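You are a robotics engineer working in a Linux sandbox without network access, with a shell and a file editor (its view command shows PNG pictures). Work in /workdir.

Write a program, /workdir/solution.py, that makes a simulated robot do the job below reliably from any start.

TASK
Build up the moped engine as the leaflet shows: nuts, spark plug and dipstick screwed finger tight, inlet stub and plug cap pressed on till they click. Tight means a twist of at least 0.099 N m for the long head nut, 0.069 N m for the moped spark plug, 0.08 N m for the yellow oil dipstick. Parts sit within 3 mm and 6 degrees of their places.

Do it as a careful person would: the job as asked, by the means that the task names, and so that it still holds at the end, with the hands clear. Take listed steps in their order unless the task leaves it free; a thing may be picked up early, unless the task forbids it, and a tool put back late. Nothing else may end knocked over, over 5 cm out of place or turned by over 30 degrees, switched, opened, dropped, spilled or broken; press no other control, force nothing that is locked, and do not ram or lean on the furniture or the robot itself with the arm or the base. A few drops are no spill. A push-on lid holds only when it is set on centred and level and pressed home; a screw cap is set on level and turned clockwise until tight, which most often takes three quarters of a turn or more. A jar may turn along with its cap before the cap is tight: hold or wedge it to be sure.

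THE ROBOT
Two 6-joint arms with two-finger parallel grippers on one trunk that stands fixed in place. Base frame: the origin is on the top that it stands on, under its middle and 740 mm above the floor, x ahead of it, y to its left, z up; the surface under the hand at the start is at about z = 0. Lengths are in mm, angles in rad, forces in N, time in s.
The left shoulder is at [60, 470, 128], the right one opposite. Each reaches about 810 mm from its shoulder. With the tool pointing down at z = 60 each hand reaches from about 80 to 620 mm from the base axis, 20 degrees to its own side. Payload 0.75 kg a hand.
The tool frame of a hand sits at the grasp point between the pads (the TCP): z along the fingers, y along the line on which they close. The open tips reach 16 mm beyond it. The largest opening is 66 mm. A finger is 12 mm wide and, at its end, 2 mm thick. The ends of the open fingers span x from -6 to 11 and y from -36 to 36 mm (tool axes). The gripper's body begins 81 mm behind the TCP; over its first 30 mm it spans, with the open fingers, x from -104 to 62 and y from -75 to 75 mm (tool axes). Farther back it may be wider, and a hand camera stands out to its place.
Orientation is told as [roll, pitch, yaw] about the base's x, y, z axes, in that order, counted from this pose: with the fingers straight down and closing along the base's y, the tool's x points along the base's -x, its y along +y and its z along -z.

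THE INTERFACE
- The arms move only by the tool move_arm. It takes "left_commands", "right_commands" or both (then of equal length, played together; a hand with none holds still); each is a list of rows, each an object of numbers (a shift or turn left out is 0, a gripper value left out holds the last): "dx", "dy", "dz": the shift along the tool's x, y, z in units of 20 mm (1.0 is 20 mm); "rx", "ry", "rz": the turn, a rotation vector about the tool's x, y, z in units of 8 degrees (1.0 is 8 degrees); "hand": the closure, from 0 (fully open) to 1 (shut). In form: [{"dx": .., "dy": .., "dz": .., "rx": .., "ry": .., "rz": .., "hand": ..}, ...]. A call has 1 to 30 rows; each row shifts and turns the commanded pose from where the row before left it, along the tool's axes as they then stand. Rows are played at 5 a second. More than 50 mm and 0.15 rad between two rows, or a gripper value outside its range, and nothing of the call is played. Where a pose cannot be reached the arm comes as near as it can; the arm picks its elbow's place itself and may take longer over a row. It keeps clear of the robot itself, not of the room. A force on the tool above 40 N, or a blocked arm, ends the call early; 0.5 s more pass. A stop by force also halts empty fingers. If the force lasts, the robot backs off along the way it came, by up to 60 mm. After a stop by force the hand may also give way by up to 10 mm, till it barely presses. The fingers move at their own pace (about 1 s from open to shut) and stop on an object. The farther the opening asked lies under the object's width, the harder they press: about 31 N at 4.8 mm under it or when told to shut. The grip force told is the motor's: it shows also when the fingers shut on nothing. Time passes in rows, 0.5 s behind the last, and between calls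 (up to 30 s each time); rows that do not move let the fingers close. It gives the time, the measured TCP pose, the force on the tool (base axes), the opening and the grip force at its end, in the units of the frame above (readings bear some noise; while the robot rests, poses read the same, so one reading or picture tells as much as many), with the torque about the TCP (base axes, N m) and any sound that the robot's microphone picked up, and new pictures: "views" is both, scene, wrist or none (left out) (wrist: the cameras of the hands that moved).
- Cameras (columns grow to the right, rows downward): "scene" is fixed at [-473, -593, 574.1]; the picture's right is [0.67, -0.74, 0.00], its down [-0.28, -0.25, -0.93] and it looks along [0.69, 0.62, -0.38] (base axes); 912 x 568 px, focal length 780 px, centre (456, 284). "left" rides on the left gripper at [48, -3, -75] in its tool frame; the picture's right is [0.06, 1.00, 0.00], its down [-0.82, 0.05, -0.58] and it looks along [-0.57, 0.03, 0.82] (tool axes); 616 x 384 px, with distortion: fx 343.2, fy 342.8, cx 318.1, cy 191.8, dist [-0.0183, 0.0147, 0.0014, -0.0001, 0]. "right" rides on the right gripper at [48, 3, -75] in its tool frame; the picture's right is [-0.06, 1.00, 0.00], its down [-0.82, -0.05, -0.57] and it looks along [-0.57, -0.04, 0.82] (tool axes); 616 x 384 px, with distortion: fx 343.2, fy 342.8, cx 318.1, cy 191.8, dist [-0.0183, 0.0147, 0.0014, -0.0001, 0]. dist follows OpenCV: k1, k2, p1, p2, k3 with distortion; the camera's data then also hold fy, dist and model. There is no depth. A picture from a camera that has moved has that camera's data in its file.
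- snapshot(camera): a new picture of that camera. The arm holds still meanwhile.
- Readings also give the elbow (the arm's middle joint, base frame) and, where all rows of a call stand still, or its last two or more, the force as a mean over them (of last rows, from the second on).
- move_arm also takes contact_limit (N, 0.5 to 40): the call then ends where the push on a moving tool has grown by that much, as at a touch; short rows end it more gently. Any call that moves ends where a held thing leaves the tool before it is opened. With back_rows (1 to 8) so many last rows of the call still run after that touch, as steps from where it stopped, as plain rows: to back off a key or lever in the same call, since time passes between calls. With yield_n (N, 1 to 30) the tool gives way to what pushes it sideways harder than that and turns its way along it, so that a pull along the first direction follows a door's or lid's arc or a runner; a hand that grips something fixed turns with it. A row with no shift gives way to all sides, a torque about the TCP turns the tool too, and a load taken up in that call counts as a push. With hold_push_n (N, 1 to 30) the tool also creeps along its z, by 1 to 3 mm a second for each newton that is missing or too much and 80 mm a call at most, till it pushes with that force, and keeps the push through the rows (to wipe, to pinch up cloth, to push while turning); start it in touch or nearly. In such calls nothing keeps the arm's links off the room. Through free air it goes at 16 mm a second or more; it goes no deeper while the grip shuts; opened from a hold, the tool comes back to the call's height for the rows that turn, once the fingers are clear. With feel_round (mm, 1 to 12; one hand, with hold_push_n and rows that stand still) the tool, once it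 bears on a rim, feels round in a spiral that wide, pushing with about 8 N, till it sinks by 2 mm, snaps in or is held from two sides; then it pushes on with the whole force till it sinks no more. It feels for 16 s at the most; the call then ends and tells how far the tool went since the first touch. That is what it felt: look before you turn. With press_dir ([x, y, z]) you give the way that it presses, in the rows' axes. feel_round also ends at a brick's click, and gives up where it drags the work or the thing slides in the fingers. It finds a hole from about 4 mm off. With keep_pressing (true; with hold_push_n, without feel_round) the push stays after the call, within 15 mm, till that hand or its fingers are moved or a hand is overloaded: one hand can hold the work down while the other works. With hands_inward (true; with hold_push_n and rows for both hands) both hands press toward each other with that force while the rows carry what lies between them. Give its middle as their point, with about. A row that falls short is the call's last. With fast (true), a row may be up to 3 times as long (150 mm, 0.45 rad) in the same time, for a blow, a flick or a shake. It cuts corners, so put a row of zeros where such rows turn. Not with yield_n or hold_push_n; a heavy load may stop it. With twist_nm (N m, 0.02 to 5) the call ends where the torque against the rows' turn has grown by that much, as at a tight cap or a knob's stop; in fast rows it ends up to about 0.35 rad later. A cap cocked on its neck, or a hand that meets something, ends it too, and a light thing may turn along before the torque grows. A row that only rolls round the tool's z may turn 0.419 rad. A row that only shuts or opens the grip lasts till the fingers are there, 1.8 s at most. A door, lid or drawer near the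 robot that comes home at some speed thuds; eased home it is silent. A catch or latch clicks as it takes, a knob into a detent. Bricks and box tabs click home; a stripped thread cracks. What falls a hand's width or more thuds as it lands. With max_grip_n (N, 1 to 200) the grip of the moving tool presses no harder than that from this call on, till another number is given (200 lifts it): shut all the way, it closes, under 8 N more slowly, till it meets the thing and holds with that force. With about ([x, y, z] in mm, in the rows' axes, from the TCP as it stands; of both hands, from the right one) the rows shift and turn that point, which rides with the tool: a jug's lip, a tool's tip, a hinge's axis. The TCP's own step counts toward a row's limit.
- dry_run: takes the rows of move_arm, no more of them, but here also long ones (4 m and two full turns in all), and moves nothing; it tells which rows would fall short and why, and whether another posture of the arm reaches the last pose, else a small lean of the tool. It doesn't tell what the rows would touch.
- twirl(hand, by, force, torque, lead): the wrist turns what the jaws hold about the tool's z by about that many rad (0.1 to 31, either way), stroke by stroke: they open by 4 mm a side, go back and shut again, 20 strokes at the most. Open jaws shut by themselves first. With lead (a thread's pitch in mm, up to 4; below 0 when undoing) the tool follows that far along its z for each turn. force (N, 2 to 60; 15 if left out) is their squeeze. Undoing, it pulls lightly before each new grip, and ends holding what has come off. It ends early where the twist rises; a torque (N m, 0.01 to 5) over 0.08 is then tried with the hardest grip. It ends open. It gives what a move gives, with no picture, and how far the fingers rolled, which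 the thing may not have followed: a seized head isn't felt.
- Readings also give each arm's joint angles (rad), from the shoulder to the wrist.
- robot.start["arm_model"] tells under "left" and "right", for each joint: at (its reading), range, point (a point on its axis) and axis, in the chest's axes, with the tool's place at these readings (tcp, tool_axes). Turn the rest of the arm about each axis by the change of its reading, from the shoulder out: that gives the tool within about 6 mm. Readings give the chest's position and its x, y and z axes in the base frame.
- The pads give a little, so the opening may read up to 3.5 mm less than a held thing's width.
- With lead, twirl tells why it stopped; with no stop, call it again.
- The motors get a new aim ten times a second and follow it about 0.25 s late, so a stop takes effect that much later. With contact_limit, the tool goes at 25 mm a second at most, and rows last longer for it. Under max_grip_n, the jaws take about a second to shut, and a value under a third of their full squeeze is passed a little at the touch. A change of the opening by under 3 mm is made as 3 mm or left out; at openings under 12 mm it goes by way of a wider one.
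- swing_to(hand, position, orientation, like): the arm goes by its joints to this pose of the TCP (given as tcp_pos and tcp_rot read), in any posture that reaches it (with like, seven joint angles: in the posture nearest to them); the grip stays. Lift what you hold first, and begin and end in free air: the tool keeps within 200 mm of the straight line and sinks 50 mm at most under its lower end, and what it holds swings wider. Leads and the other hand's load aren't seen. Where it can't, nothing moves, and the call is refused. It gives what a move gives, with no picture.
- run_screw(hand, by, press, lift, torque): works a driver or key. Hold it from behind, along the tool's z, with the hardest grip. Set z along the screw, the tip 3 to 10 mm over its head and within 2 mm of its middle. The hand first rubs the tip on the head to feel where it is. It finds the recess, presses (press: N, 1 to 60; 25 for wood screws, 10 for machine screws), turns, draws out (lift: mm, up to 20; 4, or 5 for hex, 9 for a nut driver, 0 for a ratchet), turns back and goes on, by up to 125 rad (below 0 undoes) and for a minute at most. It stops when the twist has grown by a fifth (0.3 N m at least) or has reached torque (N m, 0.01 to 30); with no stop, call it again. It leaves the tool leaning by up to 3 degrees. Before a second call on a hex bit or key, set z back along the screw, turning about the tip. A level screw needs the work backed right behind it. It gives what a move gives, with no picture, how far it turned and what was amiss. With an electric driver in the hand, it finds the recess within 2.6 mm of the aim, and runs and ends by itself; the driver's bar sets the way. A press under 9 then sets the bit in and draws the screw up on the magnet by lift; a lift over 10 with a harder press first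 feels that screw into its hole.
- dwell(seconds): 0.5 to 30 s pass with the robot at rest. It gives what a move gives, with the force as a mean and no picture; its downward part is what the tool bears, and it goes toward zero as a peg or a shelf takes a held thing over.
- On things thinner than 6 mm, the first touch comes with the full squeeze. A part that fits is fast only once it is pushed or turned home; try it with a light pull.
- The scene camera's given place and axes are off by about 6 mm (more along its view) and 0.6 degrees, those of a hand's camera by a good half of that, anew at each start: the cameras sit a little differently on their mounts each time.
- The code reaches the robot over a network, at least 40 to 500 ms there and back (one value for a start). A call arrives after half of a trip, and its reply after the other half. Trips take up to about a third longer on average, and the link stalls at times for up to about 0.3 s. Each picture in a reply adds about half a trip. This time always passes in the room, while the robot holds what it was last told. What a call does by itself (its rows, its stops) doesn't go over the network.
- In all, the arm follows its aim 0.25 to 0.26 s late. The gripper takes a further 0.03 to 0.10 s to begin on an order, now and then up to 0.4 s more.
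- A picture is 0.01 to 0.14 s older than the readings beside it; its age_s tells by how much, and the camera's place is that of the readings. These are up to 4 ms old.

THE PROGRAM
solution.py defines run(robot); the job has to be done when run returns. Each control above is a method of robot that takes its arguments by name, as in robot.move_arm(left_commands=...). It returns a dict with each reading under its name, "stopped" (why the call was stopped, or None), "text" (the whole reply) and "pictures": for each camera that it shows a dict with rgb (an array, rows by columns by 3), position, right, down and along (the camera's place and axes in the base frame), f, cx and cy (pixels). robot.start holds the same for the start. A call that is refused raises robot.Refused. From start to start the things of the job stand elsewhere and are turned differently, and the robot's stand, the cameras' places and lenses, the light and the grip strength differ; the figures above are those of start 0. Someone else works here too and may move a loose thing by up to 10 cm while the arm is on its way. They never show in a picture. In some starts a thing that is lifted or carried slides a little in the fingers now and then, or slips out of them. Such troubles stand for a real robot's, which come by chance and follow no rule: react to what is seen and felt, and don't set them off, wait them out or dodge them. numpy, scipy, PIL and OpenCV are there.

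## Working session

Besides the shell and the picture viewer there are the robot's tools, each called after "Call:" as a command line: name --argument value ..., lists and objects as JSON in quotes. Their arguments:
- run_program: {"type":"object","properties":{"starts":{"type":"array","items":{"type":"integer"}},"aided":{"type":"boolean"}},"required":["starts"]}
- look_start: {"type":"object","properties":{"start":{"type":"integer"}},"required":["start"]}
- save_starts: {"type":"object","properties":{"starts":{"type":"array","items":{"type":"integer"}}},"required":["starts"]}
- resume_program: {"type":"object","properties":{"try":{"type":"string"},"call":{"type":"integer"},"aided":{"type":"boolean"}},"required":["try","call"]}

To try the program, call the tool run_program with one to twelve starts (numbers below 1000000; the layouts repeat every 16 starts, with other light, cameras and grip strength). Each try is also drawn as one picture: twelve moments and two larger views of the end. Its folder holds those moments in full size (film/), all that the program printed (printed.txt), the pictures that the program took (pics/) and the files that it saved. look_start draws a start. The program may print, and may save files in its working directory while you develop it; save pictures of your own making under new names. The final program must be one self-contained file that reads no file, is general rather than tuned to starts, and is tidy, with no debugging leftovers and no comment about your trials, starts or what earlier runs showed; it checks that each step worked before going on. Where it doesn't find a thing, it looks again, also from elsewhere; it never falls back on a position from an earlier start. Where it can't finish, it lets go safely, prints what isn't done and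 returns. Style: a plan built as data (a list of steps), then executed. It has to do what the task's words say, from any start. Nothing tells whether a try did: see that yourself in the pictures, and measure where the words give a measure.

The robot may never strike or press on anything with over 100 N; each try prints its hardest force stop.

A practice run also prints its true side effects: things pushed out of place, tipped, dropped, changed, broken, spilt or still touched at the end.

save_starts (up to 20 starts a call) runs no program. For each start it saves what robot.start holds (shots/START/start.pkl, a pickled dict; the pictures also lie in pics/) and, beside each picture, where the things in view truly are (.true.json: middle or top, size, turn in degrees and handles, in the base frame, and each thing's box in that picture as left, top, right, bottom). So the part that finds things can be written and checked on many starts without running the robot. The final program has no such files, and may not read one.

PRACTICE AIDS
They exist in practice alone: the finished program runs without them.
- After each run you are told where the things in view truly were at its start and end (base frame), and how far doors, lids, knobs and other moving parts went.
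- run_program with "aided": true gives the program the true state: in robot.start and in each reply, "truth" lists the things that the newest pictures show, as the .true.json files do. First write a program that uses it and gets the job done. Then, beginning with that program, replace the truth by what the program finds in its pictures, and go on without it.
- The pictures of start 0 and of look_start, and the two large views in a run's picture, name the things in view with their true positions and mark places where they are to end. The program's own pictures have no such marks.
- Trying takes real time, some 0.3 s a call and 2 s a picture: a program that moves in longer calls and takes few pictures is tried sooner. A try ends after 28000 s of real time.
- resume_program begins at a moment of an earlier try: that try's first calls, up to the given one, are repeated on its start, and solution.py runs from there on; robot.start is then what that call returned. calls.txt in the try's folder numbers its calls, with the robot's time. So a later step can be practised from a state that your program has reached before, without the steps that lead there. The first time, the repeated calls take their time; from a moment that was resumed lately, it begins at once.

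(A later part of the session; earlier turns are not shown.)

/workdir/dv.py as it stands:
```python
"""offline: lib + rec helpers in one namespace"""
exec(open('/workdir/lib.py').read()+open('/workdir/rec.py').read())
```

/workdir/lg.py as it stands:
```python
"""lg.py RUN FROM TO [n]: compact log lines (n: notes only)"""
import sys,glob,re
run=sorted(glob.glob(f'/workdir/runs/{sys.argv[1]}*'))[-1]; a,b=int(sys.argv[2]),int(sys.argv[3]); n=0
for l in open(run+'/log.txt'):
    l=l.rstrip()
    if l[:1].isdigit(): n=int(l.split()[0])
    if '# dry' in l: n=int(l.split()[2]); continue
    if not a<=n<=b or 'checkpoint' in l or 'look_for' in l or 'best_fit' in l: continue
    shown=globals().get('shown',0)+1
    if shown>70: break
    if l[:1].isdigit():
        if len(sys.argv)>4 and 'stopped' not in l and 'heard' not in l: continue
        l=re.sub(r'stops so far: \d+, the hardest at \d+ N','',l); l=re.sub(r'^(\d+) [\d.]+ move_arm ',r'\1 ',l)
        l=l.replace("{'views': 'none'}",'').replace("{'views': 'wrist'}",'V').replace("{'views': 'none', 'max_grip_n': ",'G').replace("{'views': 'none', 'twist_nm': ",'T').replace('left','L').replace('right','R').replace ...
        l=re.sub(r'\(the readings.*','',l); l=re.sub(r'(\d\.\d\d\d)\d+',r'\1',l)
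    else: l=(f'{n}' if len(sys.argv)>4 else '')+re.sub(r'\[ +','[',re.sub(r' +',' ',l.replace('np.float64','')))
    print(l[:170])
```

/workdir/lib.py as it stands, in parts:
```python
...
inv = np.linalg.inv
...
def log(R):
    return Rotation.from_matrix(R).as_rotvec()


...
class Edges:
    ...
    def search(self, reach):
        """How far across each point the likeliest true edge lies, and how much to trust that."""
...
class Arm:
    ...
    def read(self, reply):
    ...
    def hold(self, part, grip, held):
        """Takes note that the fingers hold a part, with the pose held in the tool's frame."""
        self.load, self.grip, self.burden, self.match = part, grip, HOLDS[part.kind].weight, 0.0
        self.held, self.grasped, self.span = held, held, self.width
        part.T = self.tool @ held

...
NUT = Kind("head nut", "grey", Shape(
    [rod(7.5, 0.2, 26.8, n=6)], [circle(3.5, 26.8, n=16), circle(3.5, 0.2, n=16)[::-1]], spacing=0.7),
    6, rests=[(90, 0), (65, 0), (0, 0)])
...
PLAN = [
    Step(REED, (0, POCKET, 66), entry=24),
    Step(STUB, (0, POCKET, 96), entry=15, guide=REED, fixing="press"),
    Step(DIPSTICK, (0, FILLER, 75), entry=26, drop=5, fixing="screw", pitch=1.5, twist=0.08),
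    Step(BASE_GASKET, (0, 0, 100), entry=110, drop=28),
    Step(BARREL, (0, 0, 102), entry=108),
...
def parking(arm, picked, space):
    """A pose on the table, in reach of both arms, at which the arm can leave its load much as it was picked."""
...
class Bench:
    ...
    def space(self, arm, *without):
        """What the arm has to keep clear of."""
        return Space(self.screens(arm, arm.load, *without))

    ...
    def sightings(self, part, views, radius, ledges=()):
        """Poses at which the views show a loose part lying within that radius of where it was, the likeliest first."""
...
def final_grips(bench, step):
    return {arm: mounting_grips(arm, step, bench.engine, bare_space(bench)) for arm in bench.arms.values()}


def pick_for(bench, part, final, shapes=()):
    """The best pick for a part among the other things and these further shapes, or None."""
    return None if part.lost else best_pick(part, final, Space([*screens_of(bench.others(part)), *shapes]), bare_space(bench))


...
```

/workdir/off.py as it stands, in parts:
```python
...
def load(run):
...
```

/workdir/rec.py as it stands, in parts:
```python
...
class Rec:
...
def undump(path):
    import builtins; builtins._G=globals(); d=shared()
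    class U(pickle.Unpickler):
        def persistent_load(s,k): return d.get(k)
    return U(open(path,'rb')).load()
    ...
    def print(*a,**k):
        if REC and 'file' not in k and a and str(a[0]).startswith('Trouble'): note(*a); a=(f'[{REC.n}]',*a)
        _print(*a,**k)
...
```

Call:
run_program --starts '[16,17,18,19,20,21,22,23]' --aided true

```text
start 16: the program ran to its end; ended at 898 s after 318 calls; force stops 0; side effects: w reed is still touched; picture: runs/038_start16/film.png
truly, at the start (base frame, mm): green base gasket middle [313.0, 459.0, 25.0], turned -90.0 degrees; cylinder barrel middle [176.0, 232.0, 35.0], turned 179.0 degrees; copper head gasket middle [423.0, 459.0, 25.0], turned -90.0 degrees; cylinder head middle [344.0, 324.0, 18.0], turned -95.0 degrees; thick head washer middle [210.0, -96.0, 22.0], turned -91.0 degrees; thick head washer middle [210.0, -136.0, 22.0], turned -91.0 degrees; thick head washer middle [209.0, -176.0, 22.0], turned -91.0 degrees; thick head washer middle [208.0, -216.0, 22.0], turned -91.0 degrees; reed valve block middle [401.0, 47.0, 23.0], turned -178.0 degrees; long head nut middle [306.0, -243.0, 19.0], turned 69.0 degrees; long head nut middle [353.0, -60.0, 7.0], turned 41.0 degrees; long head nut middle [251.0, -60.0, 12.0], turned 89.0 degrees; long head nut middle [98.0, -100.0, 7.0], turned 29.0 degrees; black inlet stub middle [269.0, -316.0, 21.0], turned 55.0 degrees; yellow oil dipstick middle [473.0, -250.0, 14.0], turned -34.0 degrees; moped spark plug middle [365.0, -186.0, 64.0], turned -91.0 degrees
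truly, at the end (base frame, mm): green base gasket middle [313.0, 459.0, 25.0], turned -90.0 degrees; cylinder barrel middle [176.0, 232.0, 35.0], turned 179.0 degrees; copper head gasket middle [423.0, 459.0, 25.0], turned -90.0 degrees; cylinder head middle [344.0, 324.0, 18.0], turned -95.0 degrees; thick head washer middle [210.0, -96.0, 22.0], turned -91.0 degrees; thick head washer middle [210.0, -136.0, 22.0], turned -91.0 degrees; thick head washer middle [209.0, -176.0, 22.0], turned -91.0 degrees; thick head washer middle [208.0, -216.0, 22.0], turned -91.0 degrees; reed valve block middle [162.0, 38.0, 264.0], turned -62.0 degrees; long head nut middle [306.0, -243.0, 19.0], turned 69.0 degrees; long head nut middle [353.0, -60.0, 7.0], turned 41.0 degrees; long head nut middle [251.0, -60.0, 12.0], turned 89.0 degrees; long head nut middle [98.0, -100.0, 7.0], turned 29.0 degrees; black inlet stub middle [269.0, -316.0, 21.0], turned 55.0 degrees; moped spark plug middle [365.0, -186.0, 64.0], turned -91.0 degrees; red plug cap middle [283.0, -205.0, 22.0], turned 124.0 degrees
<44 <72 [142] Trouble: there is no room to put a part down.
[150] Trouble: there is no room to put a part down.
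[150] Trouble: there is no room to put a part down.
[158] Trouble: there is no room to put a part down.
[158] Trouble: there is no room to put a part down.
[166] Trouble: there is no room to put a part down.

FAILED reed block 166
[166] Trouble: there is no room to put a part down.
[166] Trouble: there is no room to put a part down.
[174] Trouble: there is no room to put a part down.
[174] Trouble: there is no room to put a part down.
[182] Trouble: there is no room to put a part down.
[182] Trouble: there is no room to put a part down.
[190] Trouble: there is no room to put a part down.
[190] Trouble: there is no room to put a part down.
[198] Trouble: there is no room to put a part down.
[198] Trouble: there is no room to put a part down.
[206] Trouble: there is no room to put a part down.

FAILED inlet stub 206
[206] Trouble: there is no room to put a part down.
[206] Trouble: there is no room to put a part down.
[214] Trouble: there is no room to put a part down.
[214] Trouble: there is no room to put a part down.
[222] Trouble: there is no room to put a part down.
[222] Trouble: there is no room to put a part down.
[230] Trouble: there is no room to put a part down.
[230] Trouble: there is no room to put a part down.
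[238] Trouble: there is no room to put a part down.
[238] Trouble: there is no room to put a part down.
[246] Trouble: there is no room to put a part down.

FAILED dipstick 246
[246] Trouble: there is no room to put a part down.
[246] Trouble: there is no room to put a part down.
[254] Trouble: there is no room to put a part down.
[262] Trouble: there is no room to put a part down.
[270] Trouble: there is no room to put a part down.
[278] Trouble: there is no room to put a part down.

FAILED green base gasket 286
[286] Trouble: there is no room to put a part down.
[286] Trouble: there is no room to put a part down.
[294] Trouble: there is no room to put a part down.
[302] Trouble: there is no room to put a part down.
[310] Trouble: there is no room to put a part down.
[310] Trouble: there is no room to put a part down.
[318] Trouble: there is no room to put a part down.

FAILED barrel 318
[318] Trouble: there is no room to put a part down.
END
[318] Trouble: there is no room to put a part down.

start 17: the program ran to its end; ended at 4365 s after 1899 calls; force stops 0; side effects: none; picture: runs/038_start17/film.png
truly, at the start (base frame, mm): green base gasket middle [349.0, 432.0, 25.0], turned -84.0 degrees; cylinder barrel middle [150.0, 224.0, 35.0], turned 47.0 degrees; copper head gasket middle [458.0, 443.0, 25.0], turned -84.0 degrees; cylinder head middle [324.0, 265.0, 18.0], turned -65.0 degrees; thick head washer middle [225.0, -152.0, 22.0], turned -90.0 degrees; thick head washer middle [225.0, -192.0, 22.0], turned -90.0 degrees; thick head washer middle [225.0, -232.0, 22.0], turned -90.0 degrees; thick head washer middle [225.0, -272.0, 22.0], turned -90.0 degrees; reed valve block middle [134.0, -90.0, 23.0], turned 28.0 degrees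; long head nut middle [146.0, 121.0, 7.0], turned 104.0 degrees; long head nut middle [125.0, 57.0, 7.0], turned 137.0 degrees; long head nut middle [315.0, -317.0, 19.0], turned 85.0 degrees; long head nut middle [154.0, -13.0, 7.0], turned -129.0 degrees; black inlet stub middle [172.0, -244.0, 16.0], turned -81.0 degrees; yellow oil dipstick middle [406.0, -79.0, 24.0], turned -9.0 degrees; moped spark plug middle [381.0, -240.0, 64.0], turned -90.0 degrees
truly, at the end (base frame, mm): cylinder barrel middle [295.0, 115.0, 137.0], turned -90.0 degrees; cylinder head middle [295.0, 106.0, 191.0], turned -90.0 degrees; thick head washer middle [323.0, 77.0, 197.0], turned -115.0 degrees; thick head washer middle [267.0, 133.0, 197.0], turned -112.0 degrees; thick head washer middle [267.0, 77.0, 197.0], turned 8.0 degrees; thick head washer middle [323.0, 133.0, 197.0], turned -113.0 degrees; reed valve block middle [295.0, 21.0, 89.0], turned 90.0 degrees; long head nut middle [130.0, 112.0, 7.0], turned -71.0 degrees; long head nut middle [267.0, 133.0, 217.0], turned -30.0 degrees; long head nut middle [323.0, 77.0, 217.0], turned -150.0 degrees; long head nut middle [401.0, 370.0, 14.0], turned 102.0 degrees; black inlet stub middle [295.0, 21.0, 112.0], turned 111.0 degrees; yellow oil dipstick middle [295.0, -41.0, 105.0], turned -141.0 degrees; moped spark plug middle [295.0, 106.0, 216.0], turned 15.0 degrees; red plug cap middle [295.0, 106.0, 251.0], turned 1.0 degrees; jet needle middle [375.0, -433.0, 44.0], turned -90.0 degrees
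block@71 stub@138 <154 <187 dipstick@260 <277 <331 [356] Trouble: the green base gasket slipped out of the fingers.
gasket@414 <430 barrel@472 <486 <515 gasket@558 <572 head@615 <649 washer@706 <723 <755 washer@808 <826 <854 [887] Trouble: the washer does not sit on its seat.
washer@941 <957 <983 washer@1058 [1073] Trouble: the head nut slipped out of the fingers.
<1121 [1206] Trouble: the head nut is not to be found.
nut@1279 <1297 nut@1361 <1401 [1405] Trouble: the head nut is not fast.
[1413] Trouble: the fingers missed the head nut.
[1413] Trouble: the head nut is not fast.
[1422] Trouble: the fingers missed the head nut.
[1422] Trouble: the head nut is not fast.
[1430] Trouble: the fingers missed the head nut.
[1430] Trouble: the head nut is not fast.

FAILED head nut 1430
[1444] Trouble: the head nut slipped out of the fingers.
<1499 [1503] Trouble: the head nut is not fast.
[1512] Trouble: the fingers missed the head nut.
[1512] Trouble: the head nut is not fast.
[1521] Trouble: the fingers missed the head nut.
[1521] Trouble: the head nut is not fast.

FAILED head nut 1521
<1560 <1590 [1629] Trouble: the spark plug is not where it was.
[1647] Trouble: the spark plug slipped out of the fingers.
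plug@1723 <1739 <1785 [1831] Trouble: the plug cap does not sit on its seat.
cap@1897 END

start 18: the program ran to its end; ended at 1748 s after 601 calls; force stops 0; side effects: none; picture: runs/038_start18/film.png
truly, at the start (base frame, mm): green base gasket middle [275.0, 446.0, 25.0], turned -100.0 degrees; cylinder barrel middle [181.0, 291.0, 35.0], turned 173.0 degrees; copper head gasket middle [383.0, 427.0, 25.0], turned -100.0 degrees; cylinder head middle [330.0, 282.0, 18.0], turned -107.0 degrees; thick head washer middle [223.0, -176.0, 22.0], turned -89.0 degrees; thick head washer middle [224.0, -216.0, 22.0], turned -89.0 degrees; thick head washer middle [225.0, -256.0, 22.0], turned -89.0 degrees; thick head washer middle [225.0, -296.0, 22.0], turned -89.0 degrees; reed valve block middle [177.0, -167.0, 23.0], turned -6.0 degrees; long head nut middle [125.0, 147.0, 7.0], turned -166.0 degrees; long head nut middle [242.0, -330.0, 19.0], turned -9.0 degrees; long head nut middle [188.0, -350.0, 7.0], turned -155.0 degrees; long head nut middle [199.0, -102.0, 7.0], turned 118.0 degrees; black inlet stub middle [277.0, -157.0, 28.0], turned -177.0 degrees; yellow oil dipstick middle [341.0, -281.0, 26.0], turned 59.0 degrees; moped spark plug middle [381.0, -262.0, 64.0], turned -89.0 degrees
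truly, at the end (base frame, mm): green base gasket middle [228.0, 218.0, 1.0], turned -154.0 degrees; cylinder barrel middle [54.0, 156.0, 46.0], turned -23.0 degrees; copper head gasket middle [383.0, 427.0, 25.0], turned -100.0 degrees; cylinder head middle [330.0, 282.0, 18.0], turned -107.0 degrees; thick head washer middle [223.0, -176.0, 22.0], turned -89.0 degrees; thick head washer middle [224.0, -216.0, 22.0], turned -89.0 degrees; thick head washer middle [225.0, -256.0, 22.0], turned -89.0 degrees; thick head washer middle [225.0, -296.0, 22.0], turned -89.0 degrees; reed valve block middle [295.0, 20.0, 89.0], turned 90.0 degrees; long head nut middle [132.0, 144.0, 7.0], turned 176.0 degrees; long head nut middle [242.0, -330.0, 19.0], turned -12.0 degrees; long head nut middle [188.0, -350.0, 7.0], turned -155.0 degrees; long head nut middle [199.0, -102.0, 7.0], turned 118.0 degrees; yellow oil dipstick middle [295.0, -41.0, 105.0], turned -121.0 degrees; moped spark plug middle [381.0, -262.0, 64.0], turned -89.0 degrees; red plug cap middle [374.0, -139.0, 10.0], turned 87.0 degrees
block@68 <85 [92] Trouble: the inlet stub is not fast.
[100] Trouble: the fingers missed the inlet stub.
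[105] Trouble: the inlet stub is not fast.
[113] Trouble: the fingers missed the inlet stub.
[118] Trouble: the inlet stub is not fast.
[126] Trouble: the fingers missed the inlet stub.
[131] Trouble: the inlet stub is not fast.
[139] Trouble: the fingers missed the inlet stub.
[144] Trouble: the inlet stub is not fast.

FAILED inlet stub 144
[172] Trouble: the dipstick is not where it was.
<203 <246 dipstick@318 <334 [350] Trouble: no hand can get at the green base gasket.
[354] Trouble: no hand can get at the green base gasket.
[359] Trouble: no hand can get at the green base gasket.
[364] Trouble: no hand can get at the green base gasket.

FAILED green base gasket 364
<382 [454] Trouble: the barrel is not to be found.
[523] Trouble: the barrel is not to be found.
[599] Trouble: the barrel is not to be found.

FAILED barrel 599
END

start 19: the program ran to its end; ended at 6070 s after 2541 calls; force stops 0; side effects: w spark cap is still touched; picture: runs/038_start19/film.png
truly, at the start (base frame, mm): green base gasket middle [368.0, 384.0, 25.0], turned -112.0 degrees; cylinder barrel middle [128.0, 231.0, 35.0], turned -1.0 degrees; copper head gasket middle [470.0, 342.0, 25.0], turned -112.0 degrees; cylinder head middle [141.0, 85.0, 18.0], turned -77.0 degrees; thick head washer middle [225.0, -152.0, 22.0], turned -90.0 degrees; thick head washer middle [225.0, -192.0, 22.0], turned -90.0 degrees; thick head washer middle [225.0, -232.0, 22.0], turned -90.0 degrees; thick head washer middle [225.0, -272.0, 22.0], turned -90.0 degrees; reed valve block middle [397.0, 33.0, 23.0], turned -173.0 degrees; long head nut middle [319.0, -340.0, 19.0], turned -138.0 degrees; long head nut middle [219.0, -103.0, 7.0], turned -87.0 degrees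; long head nut middle [126.0, -171.0, 7.0], turned -72.0 degrees; black inlet stub middle [336.0, -94.0, 16.0], turned 102.0 degrees; yellow oil dipstick middle [166.0, -122.0, 14.0], turned 125.0 degrees; moped spark plug middle [381.0, -240.0, 64.0], turned -90.0 degrees; red plug cap middle [150.0, -70.0, 10.0], turned -76.0 degrees
truly, at the end (base frame, mm): cylinder barrel middle [295.0, 115.0, 137.0], turned -90.0 degrees; cylinder head middle [295.0, 106.0, 191.0], turned 90.0 degrees; thick head washer middle [115.0, 25.0, 2.0], turned -96.0 degrees; thick head washer middle [267.0, 77.0, 197.0], turned -61.0 degrees; thick head washer middle [113.0, 98.0, 2.0], turned -52.0 degrees; reed valve block middle [196.0, 64.0, 14.0], turned -177.0 degrees; long head nut middle [302.0, 78.0, 196.0], turned -118.0 degrees; long head nut middle [300.0, 103.0, 198.0], turned -13.0 degrees; long head nut middle [323.0, 77.0, 217.0], turned 165.0 degrees; long head nut middle [267.0, 133.0, 217.0], turned 148.0 degrees; black inlet stub middle [171.0, -125.0, 18.0], turned 118.0 degrees; yellow oil dipstick middle [277.0, -103.0, 16.0], turned 17.0 degrees; moped spark plug middle [175.0, 3.0, 34.0], turned -59.0 degrees; red plug cap middle [301.0, 98.0, 297.0], turned -30.0 degrees; jet needle middle [375.0, -433.0, 44.0], turned -90.0 degrees; brass float middle [302.0, -445.0, 38.0], turned -90.0 degrees
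 fast.
[1713] Trouble: the fingers missed the head nut.
[1713] Trouble: the head nut is not fast.

FAILED head nut 1713
<1749 [1849] Trouble: the head nut is not to be found.
[1935] Trouble: the head nut is not to be found.
[2018] Trouble: the head nut is not to be found.
[2042] Trouble: the head nut does not sit on its seat.

FAILED head nut 2042
<2061 <2110 [2186] Trouble: the spark plug sits askew in the fingers.
[2246] Trouble: the spark plug sits askew in the fingers.
[2297] Trouble: the spark plug sits askew in the fingers.

FAILED spark plug 2316
<2334 <2383 [2458] Trouble: the plug cap is not to be found.
[2479] Trouble: no hand can get at the plug cap.
Traceback (most recent call last):
  File "solution.py", line 2464, in run
    try: carry_out(b,step)
         ~~~~~~~~~^^^^^^^^
  File "solution.py", line 2365, in g
    try: r=f(*a,**k)
           ~^^^^^^^^
  File "solution.py", line 2239, in carry_out
    if not unseen and not succeeds(mount, bench, step, part):
                          ~~~~~~~~^^^^^^^^^^^^^^^^^^^^^^^^^^
  File "solution.py", line 2215, in succeeds
    action(*arguments)
    ~~~~~~^^^^^^^^^^^^
  File "solution.py", line 2173, in mount
    enter(bench, arm, step, line_up(bench, arm, step))
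                            ~~~~~~~^^^^^^^^^^^^^^^^^^
  File "solution.py", line 1993, in line_up
    T = fit(shape, guide.T, views, (1.5, 1.5, 1, 0.004, 0.004, 0.015), 6.0, bench.screens(arm, guide, arm.load), pivot=mouth)[0]
        ~~~^^^^^^^^^^^^^^^^^^^^^^^^^^^^^^^^^^^^^^^^^^^^^^^^^^^^^^^^^^^^^^^^^^^^^^^^^^^^^^^^^^^^^^^^^^^^^^^^^^^^^^^^^^^^^^^^^^
  File "solution.py", line 2334, in fit
    note('fit',who,'moved',d[:3].round(1),(d[3:]/DEG).round(1),f'q{r[1]:.2f} n{r[2]:.0f}'); shot(shape,r[0],views,screens,f'{who} {r[1]:.2f}',(shape,T,views,spread,reach,screens,axes,pivot))
                                                                                            ~~~~^^^^^^^^^^^^^^^^^^^^^^^^^^^^^^^^^^^^^^^^^^^^^^^^^^^^^^^^^^^^^^^^^^^^^^^^^^^^^^^^^^^^^^^^^^^^^^
  File "solution.py", line 2325, in shot
    pts=apply(T,shape.points); c=(pts.min(0)+pts.max(0))/2; half=np.ptp(shape.points,axis=0).max()*0.62+6
                                  ~~~~~~~^^^
ValueError: zero-size array to reduction operation minimum which has no identity

start 20: the program ran to its end; ended at 4751 s after 1827 calls; force stops 0; side effects: w inlet on the floor; w nut3 is still touched; picture: runs/038_start20/film.png
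truly, at the start (base frame, mm): green base gasket middle [347.0, 415.0, 25.0], turned -86.0 degrees; cylinder barrel middle [126.0, 203.0, 35.0], turned 67.0 degrees; copper head gasket middle [456.0, 423.0, 25.0], turned -86.0 degrees; cylinder head middle [315.0, 279.0, 18.0], turned 15.0 degrees; thick head washer middle [225.0, -152.0, 22.0], turned -90.0 degrees; thick head washer middle [225.0, -192.0, 22.0], turned -90.0 degrees; reed valve block middle [336.0, -260.0, 35.0], turned -2.0 degrees; long head nut middle [407.0, 10.0, 7.0], turned -137.0 degrees; long head nut middle [78.0, -170.0, 7.0], turned 64.0 degrees; long head nut middle [488.0, -300.0, 7.0], turned -16.0 degrees; long head nut middle [491.0, -205.0, 7.0], turned -39.0 degrees; black inlet stub middle [210.0, -90.0, 16.0], turned -126.0 degrees; yellow oil dipstick middle [309.0, -100.0, 14.0], turned 36.0 degrees; moped spark plug middle [381.0, -240.0, 64.0], turned -90.0 degrees; red plug cap middle [508.0, -245.0, 10.0], turned 36.0 degrees; engine parts board middle [305.0, -240.0, 21.0], turned -90.0 degrees
truly, at the end (base frame, mm): 
her.
[1186] Trouble: no hand can get at the washer.

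FAILED washer 1186
<1202 [1284] Trouble: the washer is not to be found.
<1344 washer@1393 <1412 nut@1476 <1493 [1594] Trouble: the head nut is not to be found.
[1665] Trouble: no hand can get at the head nut.
[1669] Trouble: no hand can get at the head nut.

FAILED head nut 1669
<1687 [1708] Trouble: there is no room to put a part down.
[1715] Trouble: there is no room to put a part down.
[1715] Trouble: there is no room to put a part down.
[1722] Trouble: there is no room to put a part down.
[1722] Trouble: there is no room to put a part down.
[1729] Trouble: there is no room to put a part down.

FAILED head nut 1729
[1729] Trouble: there is no room to put a part down.
[1729] Trouble: there is no room to put a part down.
[1736] Trouble: there is no room to put a part down.
[1736] Trouble: there is no room to put a part down.
[1743] Trouble: there is no room to put a part down.
[1743] Trouble: there is no room to put a part down.
[1750] Trouble: there is no room to put a part down.
[1750] Trouble: there is no room to put a part down.
[1757] Trouble: there is no room to put a part down.

FAILED head nut 1757
[1757] Trouble: there is no room to put a part down.
[1757] Trouble: there is no room to put a part down.
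[1764] Trouble: there is no room to put a part down.
[1764] Trouble: there is no room to put a part down.
[1771] Trouble: there is no room to put a part down.
[1771] Trouble: there is no room to put a part down.
[1778] Trouble: there is no room to put a part down.
[1778] Trouble: there is no room to put a part down.
[1785] Trouble: there is no room to put a part down.
[1785] Trouble: there is no room to put a part down.
[1792] Trouble: there is no room to put a part down.

FAILED spark plug 1792
[1792] Trouble: there is no room to put a part down.
[1792] Trouble: there is no room to put a part down.
[1799] Trouble: there is no room to put a part down.
[1799] Trouble: there is no room to put a part down.
[1806] Trouble: there is no room to put a part down.
[1806] Trouble: there is no room to put a part down.
[1813] Trouble: there is no room to put a part down.
[1813] Trouble: there is no room to put a part down.
[1820] Trouble: there is no room to put a part down.
[1820] Trouble: there is no room to put a part down.
[1827] Trouble: there is no room to put a part down.

FAILED plug cap 1827
[1827] Trouble: there is no room to put a part down.
END
[1827] Trouble: there is no room to put a part down.

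start 21: the program ran to its end; ended at 2366 s after 883 calls; force stops 1, the hardest at 68 N; side effects: w head on the floor; picture: runs/038_start21/film.png
truly, at the start (base frame, mm): green base gasket middle [396.0, 409.0, 25.0], turned -56.0 degrees; cylinder barrel middle [146.0, 96.0, 35.0], turned 138.0 degrees; copper head gasket middle [487.0, 471.0, 25.0], turned -56.0 degrees; cylinder head middle [212.0, 332.0, 18.0], turned 9.0 degrees; thick head washer middle [229.0, -109.0, 22.0], turned -89.0 degrees; thick head washer middle [230.0, -149.0, 22.0], turned -89.0 degrees; thick head washer middle [230.0, -189.0, 22.0], turned -89.0 degrees; thick head washer middle [231.0, -229.0, 22.0], turned -89.0 degrees; reed valve block middle [330.0, -278.0, 35.0], turned 109.0 degrees; long head nut middle [399.0, 38.0, 7.0], turned 17.0 degrees; long head nut middle [348.0, -169.0, 19.0], turned -8.0 degrees; long head nut middle [371.0, -44.0, 7.0], turned -126.0 degrees; long head nut middle [217.0, -289.0, 19.0], turned 178.0 degrees; black inlet stub middle [210.0, -23.0, 20.0], turned -85.0 degrees; yellow oil dipstick middle [472.0, -270.0, 15.0], turned 138.0 degrees; moped spark plug middle [386.0, -194.0, 64.0], turned -89.0 degrees
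truly, at the end (base frame, mm): cylinder barrel middle [295.0, 165.0, 137.0], turned -90.0 degrees; copper head gasket middle [295.0, 154.0, 172.0], turned -179.0 degrees; thick head washer middle [229.0, -109.0, 22.0], turned -89.0 degrees; thick head washer middle [229.0, -149.0, 22.0], turned -89.0 degrees; thick head washer middle [222.0, -194.0, 18.0], turned -94.0 degrees; thick head washer middle [231.0, -229.0, 22.0], turned -89.0 degrees; reed valve block middle [295.0, 71.0, 89.0], turned 90.0 degrees; long head nut middle [399.0, 38.0, 7.0], turned 17.0 degrees; long head nut middle [348.0, -168.0, 19.0], turned -4.0 degrees; long head nut middle [371.0, -44.0, 7.0], turned -126.0 degrees; long head nut middle [217.0, -290.0, 19.0], turned 172.0 degrees; black inlet stub middle [295.0, 71.0, 112.0], turned 164.0 degrees; yellow oil dipstick middle [295.0, 9.0, 105.0], turned 120.0 degrees; moped spark plug middle [386.0, -194.0, 64.0], turned -89.0 degrees; red plug cap middle [172.0, -133.0, 10.0], turned -56.0 degrees; jet needle middle [375.0, -383.0, 44.0], turned -90.0 degrees
<44 [90] Trouble: the reed block does not sit on its seat.
<105 [144] Trouble: the reed block does not sit on its seat.
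block@182 <196 <229 stub@301 <318 <353 dipstick@428 gasket@457 <474 barrel@519 <533 [556] Trouble: the left arm was stopped in row 1 (left hand): the force on the tool passed its limit at 68 N (the readings are from after the stop); the commanded pose is now the measured one.
[569] Trouble: the left arm was stopped in row 2 (left hand): the held thing left the tool; the commanded pose is now the measured one.
<583 gasket@621 <635 [714] Trouble: the cylinder head is not to be found.
[802] Trouble: the cylinder head is not to be found.
[881] Trouble: the cylinder head is not to be found.

FAILED cylinder head 881
END

start 22: the program ran to its end; ended at 1817 s after 690 calls; force stops 0; side effects: none; picture: runs/038_start22/film.png
truly, at the start (base frame, mm): green base gasket middle [262.0, 397.0, 25.0], turned -86.0 degrees; cylinder barrel middle [69.0, 216.0, 35.0], turned -73.0 degrees; copper head gasket middle [371.0, 404.0, 25.0], turned -86.0 degrees; cylinder head middle [321.0, 259.0, 18.0], turned -104.0 degrees; thick head washer middle [222.0, -161.0, 22.0], turned -90.0 degrees; thick head washer middle [222.0, -201.0, 22.0], turned -90.0 degrees; thick head washer middle [222.0, -241.0, 22.0], turned -90.0 degrees; thick head washer middle [222.0, -281.0, 22.0], turned -90.0 degrees; reed valve block middle [136.0, -132.0, 23.0], turned -122.0 degrees; long head nut middle [265.0, -110.0, 7.0], turned -141.0 degrees; long head nut middle [316.0, -93.0, 7.0], turned -50.0 degrees; long head nut middle [480.0, -177.0, 7.0], turned -157.0 degrees; long head nut middle [465.0, -229.0, 7.0], turned -92.0 degrees; black inlet stub middle [358.0, -94.0, 16.0], turned -101.0 degrees; yellow oil dipstick middle [334.0, -348.0, 26.0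], turned -91.0 degrees; moped spark plug middle [378.0, -249.0, 64.0], turned -90.0 degrees
truly, at the end (base frame, mm): cylinder barrel middle [295.0, 115.0, 137.0], turned -90.0 degrees; copper head gasket middle [387.0, 208.0, 1.0], turned -114.0 degrees; cylinder head middle [321.0, 245.0, 19.0], turned -107.0 degrees; thick head washer middle [222.0, -161.0, 22.0], turned -90.0 degrees; thick head washer middle [222.0, -201.0, 22.0], turned -90.0 degrees; thick head washer middle [222.0, -241.0, 22.0], turned -90.0 degrees; thick head washer middle [222.0, -281.0, 22.0], turned -90.0 degrees; reed valve block middle [295.0, 21.0, 89.0], turned 90.0 degrees; long head nut middle [265.0, -110.0, 7.0], turned -141.0 degrees; long head nut middle [316.0, -93.0, 7.0], turned -50.0 degrees; long head nut middle [480.0, -177.0, 7.0], turned -157.0 degrees; long head nut middle [465.0, -229.0, 7.0], turned -92.0 degrees; black inlet stub middle [295.0, 21.0, 112.0], turned -110.0 degrees; yellow oil dipstick middle [407.0, -21.0, 15.0], turned -165.0 degrees; moped spark plug middle [378.0, -249.0, 64.0], turned -90.0 degrees; red plug cap middle [264.0, -323.0, 21.0], turned 171.0 degrees
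<44 <75 block@133 stub@196 [211] Trouble: the fingers missed the dipstick.
[243] Trouble: the fingers missed the dipstick.
<258 <311 [333] Trouble: the dipstick does not sit on its seat.
[365] Trouble: the fingers missed the dipstick.

FAILED dipstick 365
<381 <412 gasket@453 <471 barrel@510 <526 <576 [607] Trouble: the copper head gasket slipped out of the fingers.
[630] Trouble: the copper head gasket does not sit on its seat.
[643] Trouble: the fingers missed the copper head gasket.
[647] Trouble: no hand can get at the copper head gasket.

FAILED copper head gasket 647
<665 [679] Trouble: no hand can get at the cylinder head.
[683] Trouble: no hand can get at the cylinder head.
[687] Trouble: no hand can get at the cylinder head.

FAILED cylinder head 687
END

start 23: the program ran to its end; ended at 5440 s after 2268 calls; force stops 0; side effects: none; picture: runs/038_start23/film.png
truly, at the start (base frame, mm): green base gasket middle [208.0, 564.0, 25.0], turned -105.0 degrees; cylinder barrel middle [347.0, 392.0, 35.0], turned -7.0 degrees; copper head gasket middle [314.0, 536.0, 25.0], turned -105.0 degrees; cylinder head middle [169.0, 280.0, 18.0], turned 74.0 degrees; thick head washer middle [205.0, -61.0, 22.0], turned -89.0 degrees; thick head washer middle [206.0, -101.0, 22.0], turned -89.0 degrees; thick head washer middle [207.0, -141.0, 22.0], turned -89.0 degrees; thick head washer middle [207.0, -181.0, 22.0], turned -89.0 degrees; reed valve block middle [391.0, 144.0, 23.0], turned -51.0 degrees; long head nut middle [129.0, 61.0, 7.0], turned 43.0 degrees; long head nut middle [313.0, -171.0, 19.0], turned 20.0 degrees; long head nut middle [312.0, -132.0, 19.0], turned 114.0 degrees; long head nut middle [25.0, 122.0,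 7.0], turned -130.0 degrees; black inlet stub middle [139.0, -247.0, 16.0], turned 110.0 degrees; yellow oil dipstick middle [421.0, -258.0, 14.0], turned 150.0 degrees; moped spark plug middle [363.0, -145.0, 64.0], turned -89.0 degrees
truly, at the end (base frame, mm): 
<47 [96] Trouble: the reed block does not sit on its seat.
<149 [198] Trouble: the reed block does not sit on its seat.
block@263 <291 stub@354 <396 [443] Trouble: the dipstick does not sit on its seat.
<478 [506] Trouble: the dipstick does not sit on its seat.
dipstick@580 <595 [616] Trouble: the left arm was short of its aim.
<631 [645] Trouble: no hand can get at the green base gasket.
[650] Trouble: no hand can get at the green base gasket.

FAILED green base gasket 650
<670 barrel@712 <725 <752 [766] Trouble: no hand can get at the copper head gasket.
[770] Trouble: no hand can get at the copper head gasket.
[774] Trouble: no hand can get at the copper head gasket.

FAILED copper head gasket 774
<792 head@831 washer@867 <909 [985] Trouble: the washer is not to be found.
[1062] Trouble: the washer is not to be found.
[1144] Trouble: the washer is not to be found.
[1230] Trouble: the washer is not to be found.
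[1317] Trouble: the washer is not to be found.

FAILED washer 1317
<1355 [1375] Trouble: the washer does not sit on its seat.
<1393 [1434] Trouble: the washer sits askew in the fingers.
washer@1483 <1500 washer@1577 <1596 nut@1679 [1694] Trouble: the head nut slipped out of the fingers.
<1720 [1783] Trouble: the head nut sits askew in the fingers.
nut@1828 <1844 nut@1931 <1948 [1979] Trouble: the fingers missed the head nut.
nut@2033 <2050 <2078 plug@2152 <2169 cap@2266 END
```

```bash
cd /workdir; for s in 19 20; do echo "== $s"; head -c 2600 runs/038_start$s/printed.txt | sed 's/Trouble: //; s/the //g' | tr '\n' '|' | cut -c1-2000; echo; done
```

```text
== 19
<46 [82] reed block does not sit on its seat.|<117 [211] reed block is not to be found.|[239] reed block does not sit on its seat.|[243] no hand can get at reed block.|[247] no hand can get at reed block.||FAILED reed block 247|<264 [288] fingers missed inlet stub.|[301] fingers missed inlet stub.|[317] fingers missed inlet stub.|[332] fingers missed inlet stub.||FAILED inlet stub 333|<352 [383] fingers missed dipstick.|[397] fingers missed dipstick.|[409] fingers missed dipstick.|<444 [464] dipstick does not sit on its seat.||FAILED dipstick 464|<481 <506 gasket@545 barrel@577 <591 <622 gasket@661 <674 head@712 <729 <767 [808] washer sits askew in fingers.|[845] washer sits askew in fingers.|[883] washer sits askew in fingers.||FAILED washer 895|[941] washer sits askew in fingers.|<967 [997] washer does not sit on its seat.|[1034] no hand can get at washer.|[1060] no hand can get at washer.|[1085] no hand can get at washer.||FAILED washer 1085|<1120 [1144] washer does not sit on its seat.|<1158 [1202] washer sits askew in fingers.|washer@1250 <1286 <1314 [1355] washer sits askew in fingers.|[1392] washer sits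 askew in fingers.|[1429] washer sits askew in fingers.||FAILED washer 1441|<1458 nut@1542 <1578 nut@1646 <1684 [1688] head nut is not fast.|[1697] fingers missed head nut.|[1697] head nut is not fast.|[1705] fingers missed head nut.|[1705] head nut is not fast.|[1713] fingers missed head nut.|[1713] head nut is not fast.||FAILED head nut 1713|<1749 [1849] head nut is not to be found.|[1935] head nut is not to be found.|[2018] head nut is not to be found.|[2042] head nut does not sit on its seat.||FAILED head nut 2042|<2061 <2110 [2186] spark plug sits askew in fingers.|[2246] spark plug sits askew in fingers.|[2297] spark plug sits askew in fingers.||FAILED spark plug 2316|<2334 <2383 [2458] plug cap is not to be found.|[2479] no hand can get at plug cap.|Traceback (most recent call last):|  File "solution.py", line 2464, in run| 

== 20
<44 [97] reed block does not sit on its seat.|<113 [168] reed block does not sit on its seat.|block@232 <246 [252] inlet stub is not fast.|[260] fingers missed inlet stub.|[264] inlet stub does not sit on its seat.|[357] inlet stub is not to be found.|[364] inlet stub is not fast.|[375] fingers missed inlet stub.|[379] inlet stub is not fast.|[387] fingers missed inlet stub.|[391] inlet stub is not fast.||FAILED inlet stub 391|<408 <437 dipstick@548 <564 gasket@605 <621 barrel@663 gasket@693 <708 head@746 <762 washer@816 <854 [873] washer does not sit on its seat.|<887 [931] washer sits askew in fingers.|[969] washer sits askew in fingers.|washer@1017 <1033 <1067 [1152] washer is not to be found.|[1178] washer does not sit on its seat.|[1182] no hand can get at washer.|[1186] no hand can get at washer.||FAILED washer 1186|<1202 [1284] washer is not to be found.|<1344 washer@1393 <1412 nut@1476 <1493 [1594] head nut is not to be found.|[1665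] no hand can get at head nut.|[1669] no hand can get at head nut.||FAILED head nut 1669|<1687 [1708] there is no room to put a part down.|[1715] there is no room to put a part down.|[1715] there is no room to put a part down.|[1722] there is no room to put a part down.|[1722] there is no room to put a part down.|[1729] there is no room to put a part down.||FAILED head nut 1729|[1729] there is no room to put a part down.|[1729] there is no room to put a part down.|[1736] there is no room to put a part down.|[1736] there is no room to put a part down.|[1743] there is no room to put a part down.|[1743] there is no room to put a part down.|[1750] there is no room to put a part down.|[1750] there is no room to put a part down.|[1757] there is no room to put a part down.||FAILED head nut 1757|[1757] there is no room to put a part down.|[1757] there is no room to put a part down.|[1764] there is no room to put a part down.|[1764] there is no room to put a part down.|[1771] there is no room to put a part down.|[1771] there is no room to 
```

```bash
cd /workdir && cat > an54.py <<'E'
import glob,re,sys
for run in sorted(glob.glob(f'runs/{sys.argv[1]}*')):
    n=0; cur=None; out=[]
    for l in open(run+'/log.txt'):
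        if l[:1].isdigit(): n=int(l.split()[0])
        if '# DROP' in l or 'slipped out' in l and '# Trouble' in l:
            if cur: out.append(cur)
            m=re.search(r'\[(.*)\]',l); cur=dict(n=n,kind=l.split('[')[0].split()[-1] if m else 'REAL',at=m and ','.join(x.rstrip('.') for x in m.group(1).split()),true=None,found=None)
        elif cur and not cur['found'] and '# pick' in l:
            m=re.search(r'\[(.*?)\] (.*)',l)
            if cur.get('s'): cur['found']=','.join(x.rstrip('.') for x in m.group(1).split())+('!NOPICK' if m.group(2).startswith('None') else ''); cur['dn']=n-cur['n']
        elif cur and not cur['found'] and '# sight' in l:
            cur['s']='[]' not in l.split('->')[1].split('TRUE')[0][:5] and ' 3 ' in l.split('[')[0]
            t=re.search(r'\], (\d+)\)',l); cur['tilt']=t and t.group(1)
    if cur: out.append(cur)
    print(run[-2:],' '.join(f"{c['n']}:{c['kind'][:4]}({c['at']})>{c['found']}/{c.get('tilt')}+{c.get('dn')}" for c in out if not c['found'] or '!' in c['found'] or c['dn']>22),f'[{len(out)}]')
E
python3 an54.py 038
```

```text
16 72:bloc(385,165,251)>368,-29,18/94+40 [2]
17 277:gask(269,260,187)>262,313,23/37+26 854:wash(266,71,244)>177,-121,1/0+33 1121:nut(295,1,224)>261,46,98/90+109 1401:nut(238,54,257)>None/89+None 1499:nut(344,143,255)>None/0+None 1590:plug(148,40,254)>206,82,19/102+33 1785:cap(306,130,292)>52,83,10/90+46 [27]
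18 85:stub(307,-13,153)>66,62,16/117+106 203:dips(188,52,301)>157,-139,16/116+29 334:gask(214,150,247)>223,217,1!NOPICK/0+16 382:barr(190,104,278)>None/None+None [5]
19 46:bloc(305,28,173)>391,206,13/59+36 117:bloc(328,-11,134)>211,62,20!NOPICK/87+122 591:gask(213,102,256)>155,240,1/0+23 967:wash(275,121,242)>195,48,27/81+30 1120:wash(241,69,230)>139,91,1/0+24 1684:nut(287,71,256)>None/92+None 1749:nut(327,116,240)>379,-245,64/95+296 2383:cap(291,31,274)>329,-74,22!NOPICK/90+96 [25]
20 44:bloc(250,16,174)>74,-52,14/57+53 113:bloc(335,-7,165)>387,207,13/59+55 246:stub(260,-4,161)>None/90+None 437:dips(157,36,196)>3,-150,11/68+29 1067:wash(255,59,241)>303,81,186!NOPICK/0+111 1202:wash(228,-270,56)>278,-232,13/0+111 1493:nut(139,32,87)>310,152,108!NOPICK/0+172 [18]
21 44:bloc(288,48,163)>256,-163,26/58+46 105:bloc(344,82,140)>425,206,19/73+39 318:dips(323,-182,143)>273,-215,28/117+23 635:head(214,130,261)>None/None+None [10]
22 526:gask(228,133,268)>155,353,1/0+40 607:REAL(None)>388,202,7/9+23 665:head(284,200,257)>323,245,18!NOPICK/0+14 [11]
23 47:bloc(290,111,144)>16,96,19/74+49 149:bloc(277,132,174)>50,107,22/116+49 291:stub(116,-14,10)>117,-16,16/0+24 396:dips(260,29,149)>223,-127,28/118+47 478:dips(310,78,142)>379,159,12/67+28 631:gask(205,207,228)>205,205,16!NOPICK/12+14 752:gask(204,206,284)>128,204,1!NOPICK/0+14 909:wash(260,226,243)>None/0+None [23]
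```

```bash
cd /workdir && for r in runs/03[3-8]_*; do awk -v r=${r#runs/} '/^[0-9]/{ if ($0 ~ /max_grip_n/ ) {g=$2; gl=$0} if ($0 ~ /left the tool/) { match($0,/\} \[[^]]*\]/); p=substr($0,RSTART+2,RLENGTH-2); match(gl,/\} \[[^]]*\]/); q=substr(gl,RSTART+2,RLENGTH-2); match($0,/row [0-9]+/); row=substr($0,RSTART,RLENGTH); printf "%s #%s dt=%.1f %s/%s grip@%s slip@%s\n", r,$1,$2-g,row,$5,q,p } }' $r/log.txt; done
```

```text
033_start3 #259 dt=37.1 row 8/9 grip@[473.1, 342.7, 36.5] slip@[297.6, 107.0, 190.7]
035_start8 #387 dt=213.9 row 5/8 grip@[237.3, 428.5, 37.2] slip@[306.4, 101.1, 180.8]
036_start13 #325 dt=5.5 row 10/26 grip@[335.2, 436.4, 37.6] slip@[271.7, 259.7, 186.9]
036_start8 #268 dt=102.9 row 5/30 grip@[337.7, 460.0, 37.2] slip@[292.8, 101.8, 290.8]
037_start10 #82 dt=5.6 row 7/15 grip@[108.4, 54.8, 47.5] slip@[128.7, 51.6, 151.4]
037_start13 #44 dt=1.4 row 5/7 grip@[134.8, -63.2, 49.3] slip@[135.3, -61.8, 76.3]
037_start13 #162 dt=1.5 row 6/7 grip@[220.0, -340.9, 29.0] slip@[224.6, -346.5, 62.1]
037_start13 #420 dt=4.7 row 8/26 grip@[334.8, 434.3, 37.3] slip@[284.2, 299.9, 165.0]
037_start15 #541 dt=6.9 row 13/18 grip@[187.7, 5.7, 13.9] slip@[261.3, 142.0, 254.0]
038_start17 #355 dt=1.3 row 4/7 grip@[263.1, 219.1, 32.4] slip@[265.6, 221.2, 65.8]
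038_start17 #1072 dt=1.7 row 7/7 grip@[334.1, -316.5, 31.3] slip@[335.4, -317.7, 63.2]
038_start17 #1443 dt=1.5 row 6/7 grip@[139.4, 121.4, 27.5] slip@[126.0, 117.1, 48.4]
038_start17 #1646 dt=6.6 row 14/30 grip@[207.0, 70.9, 25.1] slip@[173.3, -55.0, 113.2]
038_start21 #568 dt=0.0 row 2/2 grip@[354.4, 317.6, 17.8] slip@[354.4, 317.6, 17.8]
038_start22 #606 dt=13.9 row 4/14 grip@[176.0, 332.0, 16.2] slip@[338.4, 138.0, 263.5]
038_start23 #1693 dt=1.3 row 5/7 grip@[308.5, -154.9, 29.4] slip@[308.6, -154.2, 59.0]awk: fatal: cannot open file `runs/034_start7/log.txt' for reading: No such file or directory
```

```bash
cd /workdir && python3 lg.py 038_start16 72 143 n | cut -c1-200 | head -30; echo; python3 lg.py 038_start20 1687 1709 n | cut -c1-200 | head
```

```text
72 # DROP reed block [385. 165. 251.]
72 # bring TROUBLE dropped
72 # pick reed block [385. 165. 251.] None 0.0s
82 # sight reed block 4 130 [385. 165. 251.] -> [] 2s TRUE [[370, -30, 18]]
94 # sight reed block 8 200 [385. 165. 251.] -> [] 6s TRUE [[370, -30, 18]]
106 # sight reed block 12 300 [385. 165. 251.] -> [([368.0, -30.0, 19.0], 98)] 14s TRUE [[370, -30, 18]]
112 # sight reed block 3 53 [368. -30. 19.] -> [([368.0, -29.0, 18.0], 94), ([362.0, -23.0, 22.0], 117)] 1s TRUE [[370, -30, 18]]
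112 # pick reed block [368. -29. 18.] ((-11.7), 'right', 'z', 18, 'd', 3, 'open', 39, 'tilt', 0) 0.2s
120 # held moved [-3.2 0.5 -0.9] [-15.9 -1.9 1. ] off plan [-2.2 0.5 -0.6] [-15.9 -1.7 1. ] q0.35
123 # held moved [-0.7 -0.4 0.5] [14.9 0.5 -0.7] off plan [-2.9 0.2 -0.2] [-1. -1.3 0.2] q0.46
127 # held moved [-0.8 0. 1.7] [0.8 11.5 -0.4] off plan [-3.7 0.2 1.5] [-0.2 10.2 -0.1] q0.56
129 # witness [166, 168] sees [-1. -0.1 0.5] [-0.5 11.3 -0.4] off plan [-3.8 0. 0.4] [-1.4 10. -0.1] q0.48 ADOPTED
142 # held moved [0.9 0. -0.7] [0. 0.2 0.2] off plan [-1.8 0. -2.9] [0. -0.2 0.2] q0.45
142 # Trouble: there is no room to put a part down.
143 # held moved [0. 0.1 0.1] [0.1 -0.1 -0. ] off plan [-1.8 0.1 -2.8] [0.2 -0.3 0.2] q0.45

1687 # DROP head nut [368. -165. 104.]
1687 # bring TROUBLE dropped
1687 # pick head nut [368. -165. 104.] None 0.0s
1695 # sight head nut 4 130 [368. -165. 104.] -> [([427.0, -168.0, 7.0], 92)] 3s TRUE []
1701 # sight head nut 3 40 [427. -168. 7.] -> [([428.0, -167.0, 7.0], 90), ([428.0, -167.0, 7.0], 90)] 1s TRUE []
1701 # pick head nut [428. -167. 7.] ((-11.9), 'right', 'z', 13.5, 'd', 3, 'open', 22, 'tilt', 15) 0.5s
1708 # held moved [0.6 -0. -1.9] [13. 0.1 0.1] off plan [-0.2 -0. -2.4] [13. -0.1 0.1] q0.61
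1708 # bring TROUBLE there is no room to put a part down
1708 # Trouble: there is no room to put a part down.
1709 # held moved [-0. -0. 0.] [0.1 0. 0. ] off plan [-0.2 -0. -2.3] [13. -0.1 0.1] q0.60
```

```bash
cd /workdir && cat > st.py <<'E'
"""state(run, ck, n): bench from checkpoint with the arms' readings at call n"""
from dv import *
import dv,glob,json
from PIL import Image
def cks(run): return sorted(int(os.path.basename(p)[:-4]) for p in glob.glob(f'runs/{run}/ck/*.pkl'))
def bench_at(run,n):
    k=max(c for c in cks(run) if c<=n); b=undump(f'runs/{run}/ck/{k}.pkl')
    f=open(f'runs/{run}/log.pkl','rb')
    while True:
        try: m,name,kw,r=pickle.load(f)
        except EOFError: break
        if m>n: break
        if m>k and name!='snapshot':
            for a in b.arms.values(): a.read(r)
    return b
def search(run,n):
    p=max(p for p in glob.glob(f'runs/{run}/dbg/*_search.pkl') if int(os.path.basename(p)[:4])<=n)
    things,i,views,radius,ledges,true=undump(p); b=bench_at(run,n); b.things=things; b.engine=things[1]
    return b,things[i],views,radius,ledges,true
E
cat > an55.py <<'E'
from st import *
b,part,views,r,l,true=search('038_start20',1701)
part.T=b.sightings(part,views,r,l)[0]; part.lost=False
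step=next(s for s in PLAN if s.kind is NUT)
_,arm,grip,op,part.T=pick_for(b,part,final_grips(b,step))
arm.hold(part,grip,inv(grip.T)); arm.width=12; sp=b.space(arm)
print(part.T,grip.T,(part.T@grip.T))
try: print(parking(arm,part.T if 0 else arm.load.T*0+b.sightings(part,views,r,l)[0],sp))
except Trouble as e: print(e)
E
OMP_NUM_THREADS=1 python3 an55.py 2>&1 | tail -22; python3 lg.py 038_start20 1701 1709 | cut -c1-200
```

```text
[[   0.87   -0.08   -0.48  427.31]
 [   0.43   -0.34    0.84 -163.55]
 [  -0.23   -0.94   -0.26   69.85]
 [   0.      0.      0.      1.  ]] [[ -0.     0.97   0.25  -3.22]
 [ -0.01  -0.25   0.97 -12.58]
 [  1.     0.     0.01  10.13]
 [  0.     0.     0.     1.  ]] [[  -0.48    0.87    0.14  420.62]
 [   0.84    0.5    -0.22 -152.21]
 [  -0.26    0.01   -0.97   79.74]
 [   0.      0.      0.      1.  ]]
there is no room to put a part down
1701 R 29 V [417.0 -160.4 78.4] [-0.3 -1.6 -0.9] [-0.02 0.04 -0.01] 22.8 0.2
 # sight head nut 3 40 [427. -168. 7.] -> [([428.0, -167.0, 7.0], 90), ([428.0, -167.0, 7.0], 90)] 1s TRUE []
 # pick head nut [428. -167. 7.] ((-11.9), 'right', 'z', 13.5, 'd', 3, 'open', 22, 'tilt', 15) 0.5s
1702 R 2 G200} [416.9 -160.3 78.3] [-0.4 -1.8 1.4] [0.01 0.05 0.03] 22.8 0.1
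1704 R 19 V [432.9 -182.4 56.2] [0.3 0.7 1.4] [-0.04 0.05 0.0] 22.8 0.1
1705 R 3  [433.1 -180.1 38.6] [0.7 0.3 1.7] [0.0 0.05 0.05] 22.8 0.0
1706 R 3  [433.7 -177.4 24.5] [-1.9 -2.1 3.1] [-0.03 0.03 -0.01] 23.0 0.3
1707 R 2 G200} [433.3 -176.8 24.1] [-1.8 -0.6 0.9] [0.02 0.01 0.0] 12.2 26.0
1708 R 7 V [431.0 -184.7 51.5] [-0.1 -0.4 -1.3] [0.04 -0.06 0.03] 12.2 26.1
 # held moved [0.6 -0. -1.9] [13. 0.1 0.1] off plan [-0.2 -0. -2.4] [13. -0.1 0.1] q0.61
 # bring TROUBLE there is no room to put a part down
 # Trouble: there is no room to put a part down.
1709 snapshot {'camera': 'R'}
 # held moved [-0. -0. 0.] [0.1 0. 0. ] off plan [-0.2 -0. -2.3] [13. -0.1 0.1] q0.60
```

```bash
cd /workdir && python3 lg.py 038_start19 767 885 n | grep -v "pick washer\|fit line_up" | cut -c1-190 | head -44
```

```text
767 # DROP washer [264. 20. 217.]
778 # sight washer 4 130 [264. 20. 217.] -> [([177.0, -42.0, 1.0], 0), ([196.0, 49.0, 31.0], 76)] 2s TRUE [[225, -272, 22], [225, -232, 22], [176, -40, 2], [225, -152, 22
784 # sight washer 3 34 [177. -42. 1.] -> [([177.0, -42.0, 1.0], 0), ([177.0, -42.0, 1.0], 0)] 1s TRUE [[225, -272, 22], [225, -232, 22], [176, -40, 2], [225, -152, 22]]
794 # held moved [-0.2 -0.7 0.2] [0. 0.3 -0. ] off plan [0.9 -0.7 3.2] [0. 0.6 -0. ] q0.64
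802 # held moved [0.2 0.1 -0.2] [0. -0.4 0. ] off plan [1.1 -0.7 3. ] [0.1 0.2 0. ] q0.58
806 # held moved [-0.2 -0.1 0.6] [0. -13.2 -0. ] off plan [0.9 -0.8 3.6] [0.1 -13. -0. ] q0.61
808 # witness [278, 219] sees [-0.3 0.2 0.1] [0. -13.2 0. ] off plan [0.8 -0.5 3.1] [0.1 -13. 0. ] q0.41 ADOPTED
808 # enter TROUBLE the washer sits askew in the fingers
808 # Trouble: the washer sits askew in the fingers.
809 # held moved [-0. 0. 0.] [-0. -0. -0.] off plan [0.9 -0.8 3.7] [0.1 -13. -0. ] q0.61
815 # witness [278, 219] sees [-0.3 0.2 -0.6] [0.1 -1.8 0. ] off plan [0.5 -0.6 3. ] [0.2 -14.8 -0. ] q0.45
817 # held moved [-0.1 -0. 0.1] [-0. -0. 0.] off plan [0.7 -0.8 3.8] [0.1 -13. -0. ] q0.61
824 # sight washer 2 34 [117. 24. 1.] -> [([117.0, 25.0, 1.0], 0), ([117.0, 25.0, 1.0], 0)] 0s TRUE [[225, -272, 22], [225, -232, 22], [115, 26, 2], [225, -152, 22], [116
831 # held moved [-0.6 -0.7 0.1] [0.1 0.1 0. ] off plan [-0.3 -0.7 3.1] [0.1 0.4 0. ] q0.61
839 # held moved [0. 0. -0.] [-0. -0.1 -0. ] off plan [-0.3 -0.6 3. ] [0. 0.4 -0. ] q0.62
843 # held moved [-0.2 -0.1 0.6] [-0.1 -16.5 -0.1] off plan [-0.5 -0.8 3.6] [-0. -16.1 -0.1] q0.61
```

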